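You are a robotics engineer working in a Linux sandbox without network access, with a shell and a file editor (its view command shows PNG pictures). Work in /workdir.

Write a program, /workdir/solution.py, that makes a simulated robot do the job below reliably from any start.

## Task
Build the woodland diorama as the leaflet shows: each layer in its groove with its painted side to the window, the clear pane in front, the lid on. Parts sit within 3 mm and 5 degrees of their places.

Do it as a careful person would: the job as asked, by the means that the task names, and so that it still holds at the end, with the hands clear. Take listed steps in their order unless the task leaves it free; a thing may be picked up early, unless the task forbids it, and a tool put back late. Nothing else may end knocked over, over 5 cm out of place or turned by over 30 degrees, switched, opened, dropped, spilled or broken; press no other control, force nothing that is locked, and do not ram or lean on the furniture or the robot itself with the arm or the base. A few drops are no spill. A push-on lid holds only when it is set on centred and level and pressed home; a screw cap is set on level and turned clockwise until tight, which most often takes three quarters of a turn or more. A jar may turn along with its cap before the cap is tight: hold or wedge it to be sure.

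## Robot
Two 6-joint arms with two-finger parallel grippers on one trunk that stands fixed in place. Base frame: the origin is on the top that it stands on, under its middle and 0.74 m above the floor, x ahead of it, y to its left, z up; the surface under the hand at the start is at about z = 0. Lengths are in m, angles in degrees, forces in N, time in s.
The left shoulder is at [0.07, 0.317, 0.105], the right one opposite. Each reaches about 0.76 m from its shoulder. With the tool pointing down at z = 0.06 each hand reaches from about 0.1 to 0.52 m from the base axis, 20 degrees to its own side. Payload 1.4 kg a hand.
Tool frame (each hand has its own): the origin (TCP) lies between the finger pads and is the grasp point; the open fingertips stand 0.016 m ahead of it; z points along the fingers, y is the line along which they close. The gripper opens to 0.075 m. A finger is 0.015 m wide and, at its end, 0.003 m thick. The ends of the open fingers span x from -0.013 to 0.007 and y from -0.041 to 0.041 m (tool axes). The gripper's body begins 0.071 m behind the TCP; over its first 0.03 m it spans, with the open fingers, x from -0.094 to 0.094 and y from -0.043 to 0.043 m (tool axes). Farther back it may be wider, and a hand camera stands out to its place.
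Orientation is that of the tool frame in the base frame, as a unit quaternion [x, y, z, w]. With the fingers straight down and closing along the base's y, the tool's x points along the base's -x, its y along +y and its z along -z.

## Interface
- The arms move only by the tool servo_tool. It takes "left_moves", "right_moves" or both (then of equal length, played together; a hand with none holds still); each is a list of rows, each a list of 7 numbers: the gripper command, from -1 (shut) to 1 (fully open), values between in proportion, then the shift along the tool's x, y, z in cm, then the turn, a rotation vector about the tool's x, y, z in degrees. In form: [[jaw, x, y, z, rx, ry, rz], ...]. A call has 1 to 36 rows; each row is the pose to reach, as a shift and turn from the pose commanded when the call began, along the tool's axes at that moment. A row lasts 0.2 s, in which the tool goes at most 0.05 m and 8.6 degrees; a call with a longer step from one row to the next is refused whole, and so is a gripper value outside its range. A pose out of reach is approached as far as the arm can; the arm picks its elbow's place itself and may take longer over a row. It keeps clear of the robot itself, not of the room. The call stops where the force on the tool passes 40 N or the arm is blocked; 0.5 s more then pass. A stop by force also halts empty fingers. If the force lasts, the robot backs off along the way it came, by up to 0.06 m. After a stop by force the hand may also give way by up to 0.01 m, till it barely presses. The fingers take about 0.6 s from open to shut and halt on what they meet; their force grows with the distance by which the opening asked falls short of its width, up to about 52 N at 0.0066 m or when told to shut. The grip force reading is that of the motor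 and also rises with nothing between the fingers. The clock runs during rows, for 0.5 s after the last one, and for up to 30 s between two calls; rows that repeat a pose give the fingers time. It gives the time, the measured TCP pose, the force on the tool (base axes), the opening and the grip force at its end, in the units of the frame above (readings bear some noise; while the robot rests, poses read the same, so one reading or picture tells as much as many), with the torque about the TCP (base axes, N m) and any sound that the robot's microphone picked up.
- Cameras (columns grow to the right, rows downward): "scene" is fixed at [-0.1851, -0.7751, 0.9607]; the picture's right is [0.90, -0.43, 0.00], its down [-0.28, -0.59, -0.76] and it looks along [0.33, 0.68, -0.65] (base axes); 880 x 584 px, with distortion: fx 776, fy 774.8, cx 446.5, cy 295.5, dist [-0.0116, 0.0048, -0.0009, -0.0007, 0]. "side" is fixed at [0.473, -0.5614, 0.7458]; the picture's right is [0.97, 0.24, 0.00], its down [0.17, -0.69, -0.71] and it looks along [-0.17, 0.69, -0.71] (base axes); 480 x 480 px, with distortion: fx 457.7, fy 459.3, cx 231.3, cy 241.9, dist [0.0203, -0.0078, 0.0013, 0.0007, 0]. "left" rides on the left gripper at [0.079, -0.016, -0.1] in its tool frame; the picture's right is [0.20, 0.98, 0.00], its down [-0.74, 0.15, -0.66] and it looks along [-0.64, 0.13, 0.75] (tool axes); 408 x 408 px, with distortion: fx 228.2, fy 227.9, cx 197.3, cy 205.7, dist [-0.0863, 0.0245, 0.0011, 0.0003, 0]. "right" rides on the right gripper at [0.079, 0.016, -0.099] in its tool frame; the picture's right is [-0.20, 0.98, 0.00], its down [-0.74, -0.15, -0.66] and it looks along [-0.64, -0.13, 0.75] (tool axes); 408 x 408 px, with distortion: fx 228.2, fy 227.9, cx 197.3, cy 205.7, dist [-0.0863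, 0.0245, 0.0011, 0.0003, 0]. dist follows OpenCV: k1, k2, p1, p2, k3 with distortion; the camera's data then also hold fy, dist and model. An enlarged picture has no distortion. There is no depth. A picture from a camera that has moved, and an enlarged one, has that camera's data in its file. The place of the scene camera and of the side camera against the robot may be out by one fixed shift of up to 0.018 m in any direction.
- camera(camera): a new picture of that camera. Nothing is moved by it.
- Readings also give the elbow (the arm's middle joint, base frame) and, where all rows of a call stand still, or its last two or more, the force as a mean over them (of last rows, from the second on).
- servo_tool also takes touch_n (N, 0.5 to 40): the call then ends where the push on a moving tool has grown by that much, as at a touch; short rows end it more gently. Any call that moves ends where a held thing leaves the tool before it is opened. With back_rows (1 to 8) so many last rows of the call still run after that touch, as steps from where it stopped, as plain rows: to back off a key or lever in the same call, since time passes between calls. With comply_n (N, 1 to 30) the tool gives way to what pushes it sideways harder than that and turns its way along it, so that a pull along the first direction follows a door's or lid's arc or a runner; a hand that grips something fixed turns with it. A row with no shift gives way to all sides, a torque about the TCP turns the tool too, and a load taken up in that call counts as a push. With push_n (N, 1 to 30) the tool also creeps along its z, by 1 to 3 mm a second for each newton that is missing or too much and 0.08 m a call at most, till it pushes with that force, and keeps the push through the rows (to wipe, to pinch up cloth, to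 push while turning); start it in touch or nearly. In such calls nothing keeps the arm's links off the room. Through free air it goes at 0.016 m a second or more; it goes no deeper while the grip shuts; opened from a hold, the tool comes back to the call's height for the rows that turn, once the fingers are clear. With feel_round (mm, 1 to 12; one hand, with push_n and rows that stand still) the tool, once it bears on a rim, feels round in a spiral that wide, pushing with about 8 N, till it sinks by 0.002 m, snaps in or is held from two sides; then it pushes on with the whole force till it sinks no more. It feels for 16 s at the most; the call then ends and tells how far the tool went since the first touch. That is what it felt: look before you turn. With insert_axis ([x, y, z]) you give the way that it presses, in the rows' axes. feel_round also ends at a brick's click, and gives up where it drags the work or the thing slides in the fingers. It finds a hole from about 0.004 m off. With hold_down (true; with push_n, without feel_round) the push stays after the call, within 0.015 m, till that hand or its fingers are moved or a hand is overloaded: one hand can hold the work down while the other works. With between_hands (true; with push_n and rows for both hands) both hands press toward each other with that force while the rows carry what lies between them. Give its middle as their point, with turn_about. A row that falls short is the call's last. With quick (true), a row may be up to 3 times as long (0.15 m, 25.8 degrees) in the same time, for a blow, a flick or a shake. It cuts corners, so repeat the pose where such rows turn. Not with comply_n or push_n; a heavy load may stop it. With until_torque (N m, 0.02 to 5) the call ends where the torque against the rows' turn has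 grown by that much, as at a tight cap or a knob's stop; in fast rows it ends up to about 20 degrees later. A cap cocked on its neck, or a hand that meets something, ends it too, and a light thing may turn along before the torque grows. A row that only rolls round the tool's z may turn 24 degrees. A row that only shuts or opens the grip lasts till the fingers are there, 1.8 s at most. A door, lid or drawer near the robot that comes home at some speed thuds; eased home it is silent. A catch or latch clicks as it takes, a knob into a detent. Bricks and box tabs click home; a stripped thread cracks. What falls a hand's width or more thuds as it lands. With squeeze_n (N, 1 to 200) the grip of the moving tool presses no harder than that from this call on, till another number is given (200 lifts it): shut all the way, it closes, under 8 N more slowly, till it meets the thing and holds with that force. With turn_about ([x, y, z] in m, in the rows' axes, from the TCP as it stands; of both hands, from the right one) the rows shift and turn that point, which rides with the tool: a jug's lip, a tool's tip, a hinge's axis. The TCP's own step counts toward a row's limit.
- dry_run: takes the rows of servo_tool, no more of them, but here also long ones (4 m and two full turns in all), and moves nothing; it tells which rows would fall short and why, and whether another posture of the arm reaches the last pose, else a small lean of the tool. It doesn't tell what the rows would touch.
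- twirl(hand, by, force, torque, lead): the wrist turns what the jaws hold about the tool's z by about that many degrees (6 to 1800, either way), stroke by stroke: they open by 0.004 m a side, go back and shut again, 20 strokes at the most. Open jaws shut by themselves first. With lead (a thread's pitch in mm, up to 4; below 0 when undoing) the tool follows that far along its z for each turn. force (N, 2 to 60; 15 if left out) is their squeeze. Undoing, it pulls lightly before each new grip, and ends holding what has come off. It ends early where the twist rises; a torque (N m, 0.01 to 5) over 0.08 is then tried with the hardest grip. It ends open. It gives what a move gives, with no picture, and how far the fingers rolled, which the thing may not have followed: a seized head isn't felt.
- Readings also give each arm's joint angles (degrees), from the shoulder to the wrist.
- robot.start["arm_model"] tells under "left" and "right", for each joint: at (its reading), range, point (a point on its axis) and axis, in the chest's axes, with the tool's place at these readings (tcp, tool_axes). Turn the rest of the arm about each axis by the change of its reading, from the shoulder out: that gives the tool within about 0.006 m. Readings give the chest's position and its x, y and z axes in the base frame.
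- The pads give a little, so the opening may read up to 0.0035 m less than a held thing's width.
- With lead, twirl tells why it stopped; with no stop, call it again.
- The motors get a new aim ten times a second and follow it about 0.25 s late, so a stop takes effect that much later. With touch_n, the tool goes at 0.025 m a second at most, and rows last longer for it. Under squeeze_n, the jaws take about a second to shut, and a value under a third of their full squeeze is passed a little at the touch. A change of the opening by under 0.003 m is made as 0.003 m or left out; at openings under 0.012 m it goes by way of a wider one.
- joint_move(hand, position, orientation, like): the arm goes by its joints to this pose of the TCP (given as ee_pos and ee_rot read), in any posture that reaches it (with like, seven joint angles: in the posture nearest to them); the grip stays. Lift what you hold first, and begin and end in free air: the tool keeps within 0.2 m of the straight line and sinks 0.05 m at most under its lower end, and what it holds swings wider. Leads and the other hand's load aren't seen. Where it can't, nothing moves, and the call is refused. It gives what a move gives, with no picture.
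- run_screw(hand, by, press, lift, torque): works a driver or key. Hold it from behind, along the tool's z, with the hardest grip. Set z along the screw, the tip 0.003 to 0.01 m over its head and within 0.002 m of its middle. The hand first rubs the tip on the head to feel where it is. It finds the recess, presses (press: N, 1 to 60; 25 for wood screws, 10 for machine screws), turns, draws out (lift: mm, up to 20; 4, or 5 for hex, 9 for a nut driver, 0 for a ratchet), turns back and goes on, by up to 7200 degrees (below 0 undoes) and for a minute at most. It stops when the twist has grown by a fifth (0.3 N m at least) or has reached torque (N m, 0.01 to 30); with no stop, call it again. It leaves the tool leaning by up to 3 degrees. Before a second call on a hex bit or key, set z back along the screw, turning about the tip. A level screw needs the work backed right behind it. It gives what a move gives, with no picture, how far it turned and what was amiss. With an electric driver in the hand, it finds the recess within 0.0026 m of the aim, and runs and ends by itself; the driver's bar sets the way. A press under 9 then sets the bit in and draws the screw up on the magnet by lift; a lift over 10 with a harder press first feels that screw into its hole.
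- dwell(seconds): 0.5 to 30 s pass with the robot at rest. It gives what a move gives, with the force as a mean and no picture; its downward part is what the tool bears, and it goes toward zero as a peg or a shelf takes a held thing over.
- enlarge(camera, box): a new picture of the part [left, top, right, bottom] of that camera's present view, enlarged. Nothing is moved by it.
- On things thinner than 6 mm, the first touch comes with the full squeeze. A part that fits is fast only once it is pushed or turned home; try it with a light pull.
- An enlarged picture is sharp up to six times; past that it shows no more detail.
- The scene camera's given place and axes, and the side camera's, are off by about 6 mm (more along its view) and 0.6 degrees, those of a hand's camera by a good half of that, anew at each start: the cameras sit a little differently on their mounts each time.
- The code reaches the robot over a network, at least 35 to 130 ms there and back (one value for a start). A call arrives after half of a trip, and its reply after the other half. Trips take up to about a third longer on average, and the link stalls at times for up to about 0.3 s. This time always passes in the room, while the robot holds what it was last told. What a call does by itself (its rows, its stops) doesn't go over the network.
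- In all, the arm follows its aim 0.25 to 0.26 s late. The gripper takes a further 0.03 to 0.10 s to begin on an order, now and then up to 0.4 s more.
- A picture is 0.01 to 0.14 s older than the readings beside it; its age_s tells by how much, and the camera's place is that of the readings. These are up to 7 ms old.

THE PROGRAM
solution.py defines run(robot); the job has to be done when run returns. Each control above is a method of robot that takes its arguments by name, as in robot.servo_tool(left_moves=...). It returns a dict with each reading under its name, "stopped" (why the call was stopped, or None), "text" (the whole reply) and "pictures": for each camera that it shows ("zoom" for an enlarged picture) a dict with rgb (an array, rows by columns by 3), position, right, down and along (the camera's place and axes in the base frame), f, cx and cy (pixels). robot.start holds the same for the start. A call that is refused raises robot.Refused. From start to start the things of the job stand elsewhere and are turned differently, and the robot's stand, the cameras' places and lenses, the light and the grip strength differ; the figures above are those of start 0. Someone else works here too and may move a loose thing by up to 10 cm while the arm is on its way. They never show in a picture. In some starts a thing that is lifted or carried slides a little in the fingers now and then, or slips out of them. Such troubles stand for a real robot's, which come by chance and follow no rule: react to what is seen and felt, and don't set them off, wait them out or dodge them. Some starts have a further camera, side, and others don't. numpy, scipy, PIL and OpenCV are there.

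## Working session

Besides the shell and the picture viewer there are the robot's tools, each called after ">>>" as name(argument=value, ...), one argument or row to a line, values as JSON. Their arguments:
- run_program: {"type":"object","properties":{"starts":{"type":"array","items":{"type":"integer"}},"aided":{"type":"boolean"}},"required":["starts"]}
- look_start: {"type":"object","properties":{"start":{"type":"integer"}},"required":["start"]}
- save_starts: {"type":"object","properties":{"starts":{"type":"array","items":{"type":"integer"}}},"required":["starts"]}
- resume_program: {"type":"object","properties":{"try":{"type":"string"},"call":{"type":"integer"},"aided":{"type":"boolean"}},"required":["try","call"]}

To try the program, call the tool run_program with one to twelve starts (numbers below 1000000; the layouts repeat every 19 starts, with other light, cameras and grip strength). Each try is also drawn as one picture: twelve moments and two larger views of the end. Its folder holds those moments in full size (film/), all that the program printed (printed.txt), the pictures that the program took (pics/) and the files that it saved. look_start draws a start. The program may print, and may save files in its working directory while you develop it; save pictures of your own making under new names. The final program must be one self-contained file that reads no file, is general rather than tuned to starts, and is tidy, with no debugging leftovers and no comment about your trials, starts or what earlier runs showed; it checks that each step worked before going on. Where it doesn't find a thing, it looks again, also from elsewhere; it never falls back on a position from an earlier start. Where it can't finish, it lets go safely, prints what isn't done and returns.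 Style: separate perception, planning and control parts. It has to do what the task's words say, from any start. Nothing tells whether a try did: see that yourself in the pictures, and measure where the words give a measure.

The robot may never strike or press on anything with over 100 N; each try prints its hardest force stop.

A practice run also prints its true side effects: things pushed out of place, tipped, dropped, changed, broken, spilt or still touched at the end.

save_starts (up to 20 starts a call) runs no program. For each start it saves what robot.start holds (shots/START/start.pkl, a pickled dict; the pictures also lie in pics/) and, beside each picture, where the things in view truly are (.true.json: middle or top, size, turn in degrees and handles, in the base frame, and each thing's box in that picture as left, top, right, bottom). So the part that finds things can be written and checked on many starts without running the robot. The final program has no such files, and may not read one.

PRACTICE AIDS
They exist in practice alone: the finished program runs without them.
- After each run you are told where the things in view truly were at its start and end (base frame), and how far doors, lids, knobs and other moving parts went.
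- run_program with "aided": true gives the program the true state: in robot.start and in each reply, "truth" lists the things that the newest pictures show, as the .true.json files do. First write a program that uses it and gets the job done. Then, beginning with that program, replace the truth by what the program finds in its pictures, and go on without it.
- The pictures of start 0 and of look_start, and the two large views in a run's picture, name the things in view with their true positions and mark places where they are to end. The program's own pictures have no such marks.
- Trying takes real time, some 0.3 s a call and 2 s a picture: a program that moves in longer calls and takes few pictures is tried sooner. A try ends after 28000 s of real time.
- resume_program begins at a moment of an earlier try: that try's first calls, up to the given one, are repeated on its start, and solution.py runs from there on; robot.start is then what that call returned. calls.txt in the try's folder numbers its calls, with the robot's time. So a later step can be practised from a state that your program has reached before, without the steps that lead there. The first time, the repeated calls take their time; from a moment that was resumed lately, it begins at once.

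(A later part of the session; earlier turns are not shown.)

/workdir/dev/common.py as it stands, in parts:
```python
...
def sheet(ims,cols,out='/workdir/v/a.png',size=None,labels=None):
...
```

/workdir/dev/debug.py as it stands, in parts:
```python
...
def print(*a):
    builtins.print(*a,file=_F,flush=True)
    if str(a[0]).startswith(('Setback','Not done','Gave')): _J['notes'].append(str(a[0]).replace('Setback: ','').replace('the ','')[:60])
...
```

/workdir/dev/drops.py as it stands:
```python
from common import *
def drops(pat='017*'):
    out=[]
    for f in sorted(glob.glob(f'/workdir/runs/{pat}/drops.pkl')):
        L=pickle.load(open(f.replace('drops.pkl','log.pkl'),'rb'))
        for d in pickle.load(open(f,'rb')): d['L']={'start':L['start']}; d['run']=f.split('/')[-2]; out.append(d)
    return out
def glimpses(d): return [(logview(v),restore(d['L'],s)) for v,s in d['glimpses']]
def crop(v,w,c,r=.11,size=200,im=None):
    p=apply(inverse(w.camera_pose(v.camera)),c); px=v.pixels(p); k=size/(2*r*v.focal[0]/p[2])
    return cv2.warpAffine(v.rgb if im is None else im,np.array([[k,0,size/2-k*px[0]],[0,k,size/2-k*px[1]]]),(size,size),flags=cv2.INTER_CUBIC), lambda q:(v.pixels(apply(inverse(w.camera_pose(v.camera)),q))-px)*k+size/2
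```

>>> run_program(
  starts=[0,1,2,3,5,6,7,9,10,12,14,17],
  aided=true,
)

```text
start 0: the program ran to its end; ended at 265 s after 131 calls; force stops 0; side effects: none; picture: runs/018_start0/film.png
truly, at the start (base frame, m): diorama case middle [0.358, 0.141, 0.062], turned -93.0 degrees; blue sky layer middle [0.339, 0.395, 0.058], turned -103.0 degrees; purple mountain layer middle [0.207, 0.426, 0.058], turned -103.0 degrees; teal hill layer middle [0.258, -0.196, 0.058], turned -106.0 degrees; green fir layer middle [0.427, 0.374, 0.058], turned -103.0 degrees; yellow fence layer middle [0.295, 0.406, 0.058], turned -103.0 degrees; red toadstool layer middle [0.383, 0.385, 0.058], turned -103.0 degrees; black bough layer middle [0.251, 0.416, 0.058], turned -103.0 degrees; clear pane middle [0.218, -0.185, 0.058], turned -106.0 degrees; skylight lid middle [0.375, -0.229, 0.036], turned -106.0 degrees; lid board middle [0.335, -0.218, 0.014], turned -106.0 degrees; layer rack middle [0.317, 0.4, 0.014], turned -103.0 degrees; floral paper pad middle [0.63, -0.325, 0.006], turned -88.0 degrees; door lever middle [-0.111, 0.772, 0.281], turned to -0.0 degrees (shut 0.0, open 40.0); diorama leaflet middle [0.633, 0.05, 0.133], turned -90.0 degrees
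truly, at the end (base frame, m): diorama case middle [0.358, 0.141, 0.062], turned -93.0 degrees; blue sky layer middle [0.339, 0.397, 0.058], turned -103.0 degrees; purple mountain layer middle [0.207, 0.426, 0.058], turned -103.0 degrees; teal hill layer middle [0.258, -0.196, 0.058], turned -106.0 degrees; green fir layer middle [0.416, 0.301, 0.02], turned -120.0 degrees; yellow fence layer middle [0.361, 0.272, 0.015], turned 177.0 degrees; red toadstool layer middle [0.383, 0.385, 0.058], turned -103.0 degrees; black bough layer middle [0.251, 0.416, 0.058], turned -103.0 degrees; clear pane middle [0.235, -0.214, 0.058], turned -104.0 degrees; skylight lid middle [0.397, -0.193, 0.036], turned -103.0 degrees; lid board middle [0.335, -0.218, 0.014], turned -106.0 degrees; floral paper pad middle [0.63, -0.325, 0.006], turned -88.0 degrees; diorama leaflet middle [0.633, 0.05, 0.133], turned -90.0 degrees
truly, parts that move: door lever turns from 0 (shut) to 40 (open) degrees: -0 at the start, -0 to -0 on the way, -0 at the end
done=0 real=294 cpu=34 calls=131

start 1: the program ran to its end; ended at 99 s after 51 calls; force stops 0; side effects: none; picture: runs/018_start1/film.png
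truly, at the start (base frame, m): diorama case middle [0.3, 0.125, 0.062], turned -66.0 degrees; blue sky layer middle [0.333, 0.415, 0.058], turned -97.0 degrees; purple mountain layer middle [0.199, 0.431, 0.058], turned -97.0 degrees; teal hill layer middle [0.269, -0.213, 0.058], turned -96.0 degrees; green fir layer middle [0.423, 0.404, 0.058], turned -97.0 degrees; yellow fence layer middle [0.289, 0.42, 0.058], turned -97.0 degrees; red toadstool layer middle [0.378, 0.409, 0.058], turned -97.0 degrees; black bough layer middle [0.244, 0.426, 0.058], turned -97.0 degrees; clear pane middle [0.228, -0.209, 0.058], turned -96.0 degrees; skylight lid middle [0.391, -0.226, 0.036], turned -96.0 degrees; lid board middle [0.349, -0.222, 0.014], turned -96.0 degrees; layer rack middle [0.311, 0.418, 0.014], turned -97.0 degrees; floral paper pad middle [0.63, -0.325, 0.006], turned -88.0 degrees; door lever middle [-0.111, 0.772, 0.281], turned to -0.0 degrees (shut 0.0, open 40.0); diorama leaflet middle [0.622, 0.05, 0.133], turned -89.0 degrees
truly, at the end (base frame, m): diorama case middle [0.3, 0.125, 0.062], turned -66.0 degrees; blue sky layer middle [0.334, 0.415, 0.058], turned -97.0 degrees; purple mountain layer middle [0.159, 0.404, 0.019], turned -95.0 degrees; teal hill layer middle [0.269, -0.213, 0.058], turned -96.0 degrees; green fir layer middle [0.423, 0.404, 0.058], turned -97.0 degrees; yellow fence layer middle [0.289, 0.42, 0.058], turned -97.0 degrees; red toadstool layer middle [0.379, 0.41, 0.058], turned -97.0 degrees; black bough layer middle [0.245, 0.426, 0.058], turned -97.0 degrees; clear pane middle [0.228, -0.209, 0.058], turned -96.0 degrees; skylight lid middle [0.391, -0.226, 0.036], turned -96.0 degrees; layer rack middle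 [0.312, 0.418, 0.014], turned -97.0 degrees
truly, parts that move: door lever turns from 0 (shut) to 40 (open) degrees: -0 at the start, -0 to -0 on the way, -0 at the end
done=0 real=176 cpu=39 calls=51

start 2: the program ran to its end; ended at 73 s after 33 calls; force stops 0; side effects: none; picture: runs/018_start2/film.png
truly, at the start (base frame, m): diorama case middle [0.261, -0.261, 0.062], turned -119.0 degrees; blue sky layer middle [0.265, 0.12, 0.058], turned -87.0 degrees; purple mountain layer middle [0.13, 0.114, 0.058], turned -87.0 degrees; teal hill layer middle [0.151, -0.528, 0.058], turned -92.0 degrees; green fir layer middle [0.355, 0.125, 0.058], turned -87.0 degrees; yellow fence layer middle [0.22, 0.118, 0.058], turned -87.0 degrees; red toadstool layer middle [0.31, 0.122, 0.058], turned -87.0 degrees; black bough layer middle [0.175, 0.116, 0.058], turned -87.0 degrees; clear pane middle [0.109, -0.527, 0.058], turned -92.0 degrees; skylight lid middle [0.273, -0.533, 0.036], turned -92.0 degrees; diorama leaflet middle [0.519, -0.247, 0.133], turned -93.0 degrees; ledger paper pad middle [0.53, 0.26, 0.006], turned -93.0 degrees; layer rack middle [0.243, 0.119, 0.014], turned -87.0 degrees; lid board middle [0.231, -0.532, 0.014], turned -92.0 degrees; floral paper pad middle [0.53, -0.625, 0.006], turned -88.0 degrees
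truly, at the end (base frame, m): diorama case middle [0.261, -0.261, 0.062], turned -119.0 degrees; blue sky layer middle [0.26, -0.069, 0.002], turned -35.0 degrees; purple mountain layer middle [0.13, 0.114, 0.058], turned -87.0 degrees; teal hill layer middle [0.151, -0.528, 0.058], turned -92.0 degrees; green fir layer middle [0.355, 0.124, 0.058], turned -87.0 degrees; yellow fence layer middle [0.22, 0.118, 0.058], turned -87.0 degrees; red toadstool layer middle [0.31, 0.122, 0.058], turned -87.0 degrees; black bough layer middle [0.175, 0.116, 0.058], turned -87.0 degrees; clear pane middle [0.109, -0.527, 0.058], turned -92.0 degrees; skylight lid middle [0.273, -0.533, 0.036], turned -92.0 degrees; diorama leaflet middle [0.519, -0.247, 0.133], turned -93.0 degrees; ledger paper pad middle [0.53, 0.26, 0.006], turned -93.0 degrees; layer rack middle [0.243, 0.119, 0.014], turned -87.0 degrees; lid board middle [0.231, -0.532, 0.014], turned -92.0 degrees; floral paper pad middle [0.53, -0.625, 0.006], turned -88.0 degrees
done=0 real=149 cpu=33 calls=33 EXC Trouble('the right arm has no free path')

start 3: the program ran to its end; ended at 219 s after 114 calls; force stops 0; side effects: none; picture: runs/018_start3/film.png
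truly, at the start (base frame, m): diorama case middle [0.274, 0.119, 0.062], turned -62.0 degrees; blue sky layer middle [0.36, 0.37, 0.058], turned -86.0 degrees; purple mountain layer middle [0.226, 0.361, 0.058], turned -86.0 degrees; teal hill layer middle [0.258, -0.228, 0.058], turned -79.0 degrees; green fir layer middle [0.45, 0.376, 0.058], turned -86.0 degrees; yellow fence layer middle [0.315, 0.367, 0.058], turned -86.0 degrees; red toadstool layer middle [0.405, 0.373, 0.058], turned -86.0 degrees; black bough layer middle [0.27, 0.364, 0.058], turned -86.0 degrees; clear pane middle [0.217, -0.236, 0.058], turned -79.0 degrees; skylight lid middle [0.378, -0.205, 0.036], turned -79.0 degrees; lid board middle [0.337, -0.213, 0.014], turned -79.0 degrees; layer rack middle [0.338, 0.368, 0.014], turned -86.0 degrees; floral paper pad middle [0.63, -0.325, 0.006], turned -88.0 degrees; door lever middle [-0.111, 0.772, 0.281], turned to -0.0 degrees (shut 0.0, open 40.0)
truly, at the end (base frame, m): diorama case middle [0.274, 0.119, 0.062], turned -62.0 degrees; blue sky layer middle [0.36, 0.37, 0.058], turned -86.0 degrees; purple mountain layer middle [0.306, 0.342, 0.057], turned -86.0 degrees; teal hill layer middle [0.258, -0.228, 0.058], turned -79.0 degrees; green fir layer middle [0.45, 0.376, 0.058], turned -86.0 degrees; yellow fence layer middle [0.317, 0.367, 0.058], turned -86.0 degrees; red toadstool layer middle [0.405, 0.373, 0.058], turned -86.0 degrees; black bough layer middle [0.271, 0.364, 0.058], turned -86.0 degrees; clear pane middle [0.223, 0.0, 0.048], turned -55.0 degrees; skylight lid middle [0.388, -0.166, 0.035], turned -76.0 degrees; lid board middle [0.337, -0.213, 0.014], turned -79.0 degrees; floral paper pad middle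 [0.63, -0.325, 0.006], turned -88.0 degrees; diorama leaflet middle [0.618, 0.158, 0.133], turned -93.0 degrees
truly, parts that move: door lever turns from 0 (shut) to 40 (open) degrees: -0 at the start, -0 to -0 on the way, -0 at the end
done=0 real=263 cpu=35 calls=114

start 5: the program ran to its end; ended at 212 s after 102 calls; force stops 0; side effects: none; picture: runs/018_start5/film.png
truly, at the start (base frame, m): diorama case middle [0.275, -0.209, 0.062], turned -79.0 degrees; blue sky layer middle [0.294, 0.157, 0.058], turned -82.0 degrees; purple mountain layer middle [0.16, 0.138, 0.058], turned -82.0 degrees; teal hill layer middle [0.191, -0.445, 0.058], turned -98.0 degrees; green fir layer middle [0.383, 0.17, 0.058], turned -82.0 degrees; yellow fence layer middle [0.249, 0.151, 0.058], turned -82.0 degrees; red toadstool layer middle [0.338, 0.163, 0.058], turned -82.0 degrees; black bough layer middle [0.205, 0.145, 0.058], turned -82.0 degrees; clear pane middle [0.149, -0.439, 0.058], turned -98.0 degrees; skylight lid middle [0.311, -0.462, 0.036], turned -98.0 degrees; diorama leaflet middle [0.577, -0.165, 0.133], turned -88.0 degrees; ledger paper pad middle [0.58, 0.31, 0.006], turned -93.0 degrees; layer rack middle [0.272, 0.154, 0.014], turned -82.0 degrees; lid board middle [0.27, -0.456, 0.014], turned -98.0 degrees; floral paper pad middle [0.58, -0.575, 0.006], turned -88.0 degrees
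truly, at the end (base frame, m): diorama case middle [0.275, -0.209, 0.062], turned -79.0 degrees; blue sky layer middle [0.291, -0.011, 0.006], turned -57.0 degrees; purple mountain layer middle [0.196, 0.113, 0.058], turned -68.0 degrees; teal hill layer middle [0.235, -0.381, 0.036], turned -118.0 degrees; green fir layer middle [0.383, 0.17, 0.058], turned -82.0 degrees; yellow fence layer middle [0.249, 0.151, 0.058], turned -82.0 degrees; red toadstool layer middle [0.338, 0.163, 0.058], turned -82.0 degrees; black bough layer middle [0.207, 0.145, 0.058], turned -82.0 degrees; clear pane middle [0.149, -0.439, 0.058], turned -98.0 degrees; skylight lid middle [0.311, -0.462, 0.036], turned -98.0 degrees; layer rack middle [0.272, 0.154, 0.014], turned -82.0 degrees; diorama leaflet middle [0.577, -0.165, 0.133], turned -88.0 degrees; ledger paper pad middle [0.58, 0.31, 0.006], turned -93.0 degrees
done=0 real=260 cpu=36 calls=102

start 6: the program ran to its end; ended at 204 s after 102 calls; force stops 0; side effects: none; picture: runs/018_start6/film.png
truly, at the start (base frame, m): diorama case middle [0.365, 0.133, 0.062], turned -93.0 degrees; blue sky layer middle [0.355, 0.412, 0.058], turned -103.0 degrees; purple mountain layer middle [0.224, 0.443, 0.058], turned -103.0 degrees; teal hill layer middle [0.253, -0.211, 0.058], turned -109.0 degrees; green fir layer middle [0.443, 0.391, 0.058], turned -103.0 degrees; yellow fence layer middle [0.312, 0.423, 0.058], turned -103.0 degrees; red toadstool layer middle [0.399, 0.401, 0.058], turned -103.0 degrees; black bough layer middle [0.268, 0.432, 0.058], turned -103.0 degrees; clear pane middle [0.213, -0.198, 0.058], turned -109.0 degrees; skylight lid middle [0.369, -0.25, 0.036],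 turned -109.0 degrees; lid board middle [0.329, -0.237, 0.014], turned -109.0 degrees; floral paper pad middle [0.63, -0.325, 0.006], turned -88.0 degrees; layer rack middle [0.334, 0.417, 0.014], turned -103.0 degrees; door lever middle [-0.111, 0.772, 0.281], turned to -0.0 degrees (shut 0.0, open 40.0)
truly, at the end (base frame, m): diorama case middle [0.365, 0.133, 0.062], turned -93.0 degrees; blue sky layer middle [0.356, 0.414, 0.058], turned -103.0 degrees; purple mountain layer middle [0.216, 0.321, 0.008], turned 178.0 degrees; teal hill layer middle [0.253, -0.211, 0.058], turned -108.0 degrees; green fir layer middle [0.444, 0.394, 0.058], turned -103.0 degrees; yellow fence layer middle [0.312, 0.423, 0.058], turned -103.0 degrees; red toadstool layer middle [0.37, 0.295, 0.009], turned 17.0 degrees; black bough layer middle [0.269, 0.435, 0.058], turned -103.0 degrees; clear pane middle [0.334, -0.105, 0.024], turned -101.0 degrees; skylight lid middle [0.369, -0.25, 0.036], turned -109.0 degrees; layer rack middle [0.334, 0.417, 0.014], turned -103.0 degrees; diorama leaflet middle [0.632, 0.094, 0.133], turned -90.0 degrees; lid board middle [0.329, -0.237, 0.014], turned -109.0 degrees
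truly, parts that move: door lever turns from 0 (shut) to 40 (open) degrees: -0 at the start, -0 to -0 on the way, -0 at the end
done=0 real=246 cpu=30 calls=102

start 7: the program ran to its end; ended at 177 s after 89 calls; force stops 0; side effects: none; picture: runs/018_start7/film.png
truly, at the start (base frame, m): diorama case middle [0.283, -0.258, 0.062], turned -82.0 degrees; blue sky layer middle [0.248, 0.076, 0.058], turned -81.0 degrees; purple mountain layer middle [0.115, 0.055, 0.058], turned -81.0 degrees; teal hill layer middle [0.186, -0.538, 0.058], turned -89.0 degrees; green fir layer middle [0.337, 0.091, 0.058], turned -81.0 degrees; yellow fence layer middle [0.204, 0.069, 0.058], turned -81.0 degrees; red toadstool layer middle [0.293, 0.083, 0.058], turned -81.0 degrees; black bough layer middle [0.159, 0.062, 0.058], turned -81.0 degrees; clear pane middle [0.144, -0.539, 0.058], turned -89.0 degrees; skylight lid middle [0.308, -0.536, 0.036], turned -89.0 degrees; diorama leaflet middle [0.525, -0.24, 0.133], turned -90.0 degrees; ledger paper pad middle [0.53, 0.26, 0.006], turned -93.0 degrees; layer rack middle [0.227, 0.073, 0.014], turned -81.0 degrees; lid board middle [0.266, -0.537, 0.014], turned -89.0 degrees; floral paper pad middle [0.53, -0.625, 0.006], turned -88.0 degrees
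truly, at the end (base frame, m): diorama case middle [0.283, -0.258, 0.062], turned -82.0 degrees; blue sky layer middle [0.248, 0.076, 0.058], turned -81.0 degrees; purple mountain layer middle [0.099, 0.01, 0.024], turned -89.0 degrees; teal hill layer middle [0.186, -0.538, 0.058], turned -89.0 degrees; green fir layer middle [0.337, 0.091, 0.058], turned -81.0 degrees; yellow fence layer middle [0.204, 0.069, 0.058], turned -81.0 degrees; red toadstool layer middle [0.293, 0.083, 0.058], turned -81.0 degrees; black bough layer middle [0.161, 0.062, 0.058], turned -81.0 degrees; clear pane middle [0.182, -0.411, 0.023], turned -30.0 degrees; skylight lid middle [0.308, -0.536, 0.036], turned -89.0 degrees; layer rack middle [0.227, 0.073, 0.014], turned -81.0 degrees; diorama leaflet middle [0.525, -0.24, 0.133], turned -90.0 degrees
done=0 real=222 cpu=28 calls=89

start 9: the program ran to its end; ended at 301 s after 138 calls; force stops 0; side effects: dio pane on the floor; picture: runs/018_start9/film.png
truly, at the start (base frame, m): diorama case middle [0.342, -0.234, 0.062], turned -84.0 degrees; blue sky layer middle [0.277, 0.084, 0.058], turned -71.0 degrees; purple mountain layer middle [0.15, 0.04, 0.058], turned -71.0 degrees; teal hill layer middle [0.202, -0.495, 0.058], turned -85.0 degrees; green fir layer middle [0.362, 0.114, 0.058], turned -71.0 degrees; yellow fence layer middle [0.235, 0.07, 0.058], turned -71.0 degrees; red toadstool layer middle [0.32, 0.099, 0.058], turned -71.0 degrees; black bough layer middle [0.192, 0.055, 0.058], turned -71.0 degrees; clear pane middle [0.16, -0.499, 0.058], turned -85.0 degrees; skylight lid middle [0.323, -0.485, 0.036], turned -85.0 degrees; lid board middle [0.281, -0.489, 0.014], turned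 -85.0 degrees; ledger paper pad middle [0.58, 0.31, 0.006], turned -93.0 degrees; layer rack middle [0.256, 0.077, 0.014], turned -71.0 degrees; floral paper pad middle [0.58, -0.575, 0.006], turned -88.0 degrees
truly, at the end (base frame, m): diorama case middle [0.342, -0.234, 0.062], turned -84.0 degrees; blue sky layer middle [0.278, 0.085, 0.058], turned -71.0 degrees; purple mountain layer middle [0.15, 0.04, 0.058], turned -71.0 degrees; teal hill layer middle [0.202, -0.495, 0.058], turned -85.0 degrees; green fir layer middle [0.356, -0.02, 0.008], turned -88.0 degrees; yellow fence layer middle [0.235, 0.07, 0.058], turned -71.0 degrees; red toadstool layer middle [0.39, 0.0, 0.013], turned -169.0 degrees; black bough layer middle [0.193, 0.055, 0.058], turned -71.0 degrees; skylight lid middle [0.355, -0.415, 0.034], turned -87.0 degrees; layer rack middle [0.257, 0.077, 0.014], turned -71.0 degrees; ledger paper pad middle [0.58, 0.31, 0.006], turned -93.0 degrees; diorama leaflet middle [0.56, -0.162, 0.133], turned -90.0 degrees
done=0 real=346 cpu=46 calls=138

start 10: the program ran to its end; ended at 287 s after 134 calls; force stops 0; side effects: none; picture: runs/018_start10/film.png
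truly, at the start (base frame, m): diorama case middle [0.373, 0.131, 0.062], turned -104.0 degrees; blue sky layer middle [0.336, 0.366, 0.058], turned -95.0 degrees; purple mountain layer middle [0.201, 0.378, 0.058], turned -95.0 degrees; teal hill layer middle [0.258, -0.214, 0.058], turned -111.0 degrees; green fir layer middle [0.425, 0.358, 0.058], turned -95.0 degrees; yellow fence layer middle [0.291, 0.37, 0.058], turned -95.0 degrees; red toadstool layer middle [0.38, 0.362, 0.058], turned -95.0 degrees; black bough layer middle [0.246, 0.374, 0.058], turned -95.0 degrees; clear pane middle [0.219, -0.199, 0.058], turned -111.0 degrees; skylight lid middle [0.372, -0.259, 0.036], turned -111.0 degrees; lid board middle [0.333, -0.243, 0.014], turned -111.0 degrees; layer rack middle [0.314, 0.368, 0.014], turned -95.0 degrees; floral paper pad middle [0.63, -0.325, 0.006], turned -88.0 degrees; door lever middle [-0.111, 0.772, 0.281], turned to -0.0 degrees (shut 0.0, open 40.0)
truly, at the end (base frame, m): diorama case middle [0.321, 0.14, 0.062], turned -105.0 degrees; blue sky layer middle [0.464, 0.085, 0.011], turned -95.0 degrees; purple mountain layer middle [0.201, 0.378, 0.058], turned -95.0 degrees; teal hill layer middle [0.258, -0.214, 0.058], turned -111.0 degrees; green fir layer middle [0.425, 0.358, 0.058], turned -95.0 degrees; yellow fence layer middle [0.304, 0.159, 0.072], turned -82.0 degrees; red toadstool layer middle [0.236, 0.217, 0.075], turned -153.0 degrees; black bough layer middle [0.246, 0.374, 0.058], turned -95.0 degrees; clear pane middle [0.219, -0.199, 0.058], turned -111.0 degrees; skylight lid middle [0.415, -0.107, 0.032], turned -106.0 degrees; diorama leaflet middle [0.608, 0.179, 0.133], turned -91.0 degrees;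 layer rack middle [0.314, 0.368, 0.014], turned -95.0 degrees; lid board middle [0.333, -0.243, 0.014], turned -111.0 degrees
truly, parts that move: door lever turns from 0 (shut) to 40 (open) degrees: -0 at the start, -0 to -0 on the way, -0 at the end
done=0 real=324 cpu=43 calls=134

start 12: the program ran to its end; ended at 299 s after 138 calls; force stops 0; side effects: none; picture: runs/018_start12/film.png
truly, at the start (base frame, m): diorama case middle [0.256, 0.119, 0.062], turned -105.0 degrees; blue sky layer middle [0.367, 0.404, 0.058], turned -101.0 degrees; purple mountain layer middle [0.234, 0.428, 0.058], turned -101.0 degrees; teal hill layer middle [0.268, -0.198, 0.058], turned -92.0 degrees; green fir layer middle [0.455, 0.387, 0.058], turned -101.0 degrees; yellow fence layer middle [0.323, 0.412, 0.058], turned -101.0 degrees; red toadstool layer middle [0.411, 0.395, 0.058], turned -101.0 degrees; black bough layer middle [0.279, 0.42, 0.058], turned -101.0 degrees; clear pane middle [0.226, -0.197, 0.058], turned -92.0 degrees; skylight lid middle [0.39, -0.203, 0.036], turned -92.0 degrees; lid board middle [0.348, -0.201, 0.014], turned -92.0 degrees; layer rack middle [0.345, 0.408, 0.014], turned -101.0 degrees; floral paper pad middle [0.63, -0.325, 0.006], turned -88.0 degrees; door lever middle [-0.111, 0.772, 0.281], turned to -0.0 degrees (shut 0.0, open 40.0); diorama leaflet middle [0.627, 0.084, 0.133], turned -90.0 degrees
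truly, at the end (base frame, m): diorama case middle [0.256, 0.119, 0.062], turned -105.0 degrees; blue sky layer middle [0.378, 0.281, 0.061], turned -105.0 degrees; purple mountain layer middle [0.234, 0.428, 0.058], turned -101.0 degrees; teal hill layer middle [0.269, -0.166, 0.04], turned -92.0 degrees; green fir layer middle [0.359, 0.267, 0.008], turned 33.0 degrees; yellow fence layer middle [0.323, 0.412, 0.058], turned -101.0 degrees; red toadstool layer middle [0.412, 0.395, 0.058], turned -101.0 degrees; black bough layer middle [0.279, 0.42, 0.058], turned -101.0 degrees; clear pane middle [0.225, -0.197, 0.058], turned -92.0 degrees; skylight lid middle [0.405, -0.183, 0.036], turned -97.0 degrees; lid board middle [0.348, -0.201, 0.014], turned -92.0 degrees; floral paper pad middle [0.63, -0.325, 0.006], turned -88.0 degrees; diorama leaflet middle [0.627, 0.084, 0.133], turned -90.0 degrees
truly, parts that move: door lever turns from 0 (shut) to 40 (open) degrees: -0 at the start, -0 to -0 on the way, -0 at the end
done=0 real=318 cpu=42 calls=138

start 14: the program ran to its end; ended at 270 s after 133 calls; force stops 0; side effects: none; picture: runs/018_start14/film.png
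truly, at the start (base frame, m): diorama case middle [0.324, 0.108, 0.062], turned -63.0 degrees; blue sky layer middle [0.384, 0.378, 0.058], turned -88.0 degrees; purple mountain layer middle [0.249, 0.372, 0.058], turned -88.0 degrees; teal hill layer middle [0.239, -0.238, 0.058], turned -95.0 degrees; green fir layer middle [0.474, 0.382, 0.058], turned -88.0 degrees; yellow fence layer middle [0.339, 0.376, 0.058], turned -88.0 degrees; red toadstool layer middle [0.429, 0.38, 0.058], turned -88.0 degrees; black bough layer middle [0.294, 0.374, 0.058], turned -88.0 degrees; clear pane middle [0.197, -0.234, 0.058], turned -95.0 degrees; skylight lid middle [0.36, -0.25, 0.036], turned -95.0 degrees; lid board middle [0.318, -0.246, 0.014], turned -95.0 degrees; floral paper pad middle [0.63, -0.325, 0.006], turned -88.0 degrees; layer rack middle [0.362, 0.377, 0.014], turned -88.0 degrees; door lever middle [-0.111, 0.772, 0.281], turned to -0.0 degrees (shut 0.0, open 40.0); diorama leaflet middle [0.624, 0.04, 0.133], turned -93.0 degrees
truly, at the end (base frame, m): diorama case middle [0.324, 0.108, 0.062], turned -63.0 degrees; blue sky layer middle [0.466, 0.21, 0.002], turned -8.0 degrees; purple mountain layer middle [0.249, 0.372, 0.058], turned -88.0 degrees; teal hill layer middle [0.332, -0.076, 0.006], turned -82.0 degrees; green fir layer middle [0.474, 0.382, 0.058], turned -88.0 degrees; yellow fence layer middle [0.339, 0.376, 0.058], turned -88.0 degrees; red toadstool layer middle [0.409, 0.262, 0.009], turned -27.0 degrees; black bough layer middle [0.294, 0.374, 0.058], turned -88.0 degrees; clear pane middle [0.197, -0.234, 0.058], turned -95.0 degrees; skylight lid middle [0.371, -0.219, 0.038], turned -91.0 degrees; lid board middle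 [0.318, -0.246, 0.014], turned -95.0 degrees; floral paper pad middle [0.63, -0.325, 0.006], turned -88.0 degrees; diorama leaflet middle [0.624, 0.04, 0.133], turned -93.0 degrees
truly, parts that move: door lever turns from 0 (shut) to 40 (open) degrees: -0 at the start, -0 to -0 on the way, -0 at the end
done=0 real=294 cpu=37 calls=133

start 17: the program ran to its end; ended at 242 s after 106 calls; force stops 0; side effects: none; picture: runs/018_start17/film.png
truly, at the start (base frame, m): diorama case middle [0.235, -0.207, 0.062], turned -113.0 degrees; blue sky layer middle [0.333, 0.122, 0.058], turned -89.0 degrees; purple mountain layer middle [0.198, 0.12, 0.058], turned -89.0 degrees; teal hill layer middle [0.211, -0.445, 0.058], turned -104.0 degrees; green fir layer middle [0.423, 0.123, 0.058], turned -89.0 degrees; yellow fence layer middle [0.288, 0.121, 0.058], turned -89.0 degrees; red toadstool layer middle [0.378, 0.122, 0.058], turned -89.0 degrees; black bough layer middle [0.243, 0.12, 0.058], turned -89.0 degrees; clear pane middle [0.17, -0.435, 0.058], turned -104.0 degrees; skylight lid middle [0.329, -0.475, 0.036], turned -104.0 degrees; diorama leaflet middle [0.573, -0.164, 0.133], turned -88.0 degrees; ledger paper pad middle [0.58, 0.31, 0.006], turned -93.0 degrees; layer rack middle [0.311, 0.121, 0.014], turned -89.0 degrees; lid board middle [0.288, -0.465, 0.014], turned -104.0 degrees; floral paper pad middle [0.58, -0.575, 0.006], turned -88.0 degrees
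truly, at the end (base frame, m): diorama case middle [0.235, -0.207, 0.062], turned -113.0 degrees; blue sky layer middle [0.334, 0.122, 0.058], turned -89.0 degrees; purple mountain layer middle [0.198, 0.12, 0.058], turned -89.0 degrees; teal hill layer middle [0.211, -0.445, 0.058], turned -104.0 degrees; green fir layer middle [0.423, 0.123, 0.058], turned -89.0 degrees; yellow fence layer middle [0.288, 0.121, 0.058], turned -89.0 degrees; red toadstool layer middle [0.338, -0.003, 0.008], turned -149.0 degrees; black bough layer middle [0.302, 0.097, 0.058], turned 79.0 degrees; clear pane middle [0.094, -0.543, 0.007], turned -74.0 degrees; skylight lid middle [0.329, -0.475, 0.036], turned -104.0 degrees; diorama leaflet middle [0.573, -0.164, 0.133], turned -88.0 degrees; layer rack middle [0.311, 0.121, 0.014], turned -89.0 degrees; lid board middle [0.288, -0.465, 0.014], turned -104.0 degrees
done=0 real=292 cpu=41 calls=106
```

```bash
cd /workdir/dev && export OMP_NUM_THREADS=1 OPENBLAS_NUM_THREADS=1 && grep -h "^T " ../runs/018*/debug.txt | sort | uniq -c | cut -c1-150; grep -A14 "Traceback\|File" ../runs/018_start2/debug.txt | grep -v "^ *^" | tail -12 | cut -c1-150; cat > v_set.py <<'E'
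from drops import *
D=drops(sys.argv[1]); ims=[];lab=[]
for i,d in enumerate(D):
    if not d['truth']: print(i,d['run'],d['name'],'unseen'); continue
    t=d['truth'][0]; G=glimpses(d); v,w=G[d['first']]
    ims.append(crop(v,w,t['centre'],.12,165)[0]); lab.append(f"{i} {d['name'][:3]} {100*np.linalg.norm((t['centre']-d['site'])[:2]):.0f}")
sheet(ims,9,labels=lab)
E
python3 v_set.py '018*'
```

```text
     36 T INJECTED
      1 T the left arm has no free path
      1 T the left arm was stopped: stopped in row 3 (left hand): the arm was blocked (forearm on something outside); the commanded pose is now the me
      2 T the left hand has nowhere to look from
      1 T the yellow layer is not where it was expected
    ~~~~~~~~~~~~~~~~^^^^^^^^^^^^^^^^^
        world, hand, patch, lambda ways: 6 * ways[:, 2].clip(None, 0.8) - 8 * (ways @ used.T).max(1).clip(0.7),
        distance=0.17 + 1.5 * reach))
  File "solution.py", line 1583, in travel
    self.follow(hand, space.path(self.world.joints(hand), joints)[1:], BRISK)
                      ~~~~~~~~~~^^^^^^^^^^^^^^^^^^^^^^^^^^^^^^^^^
  File "solution.py", line 1217, in path
    raise Trouble(f"the {self.hand} arm has no free path")
<run_path>.Trouble: the right arm has no free path

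left offset [-1.26, -0.1, 0.2, 0.6, 2.25, 3.32] sag [0.0, 0.07, 0.04, 0.01, 0.01, 0.03] slack [0.0, -0.0, 0.0, 0.02, 0.03, 0.31] [-1.2  1.1 -2.8 -0.1 
right offset [-0.64, 0.18, 0.32, 1.84, -0.58, 2.42] sag [0.0, 0.01, 0.02, 0.21, 0.1, 0.0] slack [0.0, 0.0, 0.0, 0.07, 0.58, 0.02] [ 1.4 -1.7 -2.9  0.3
```

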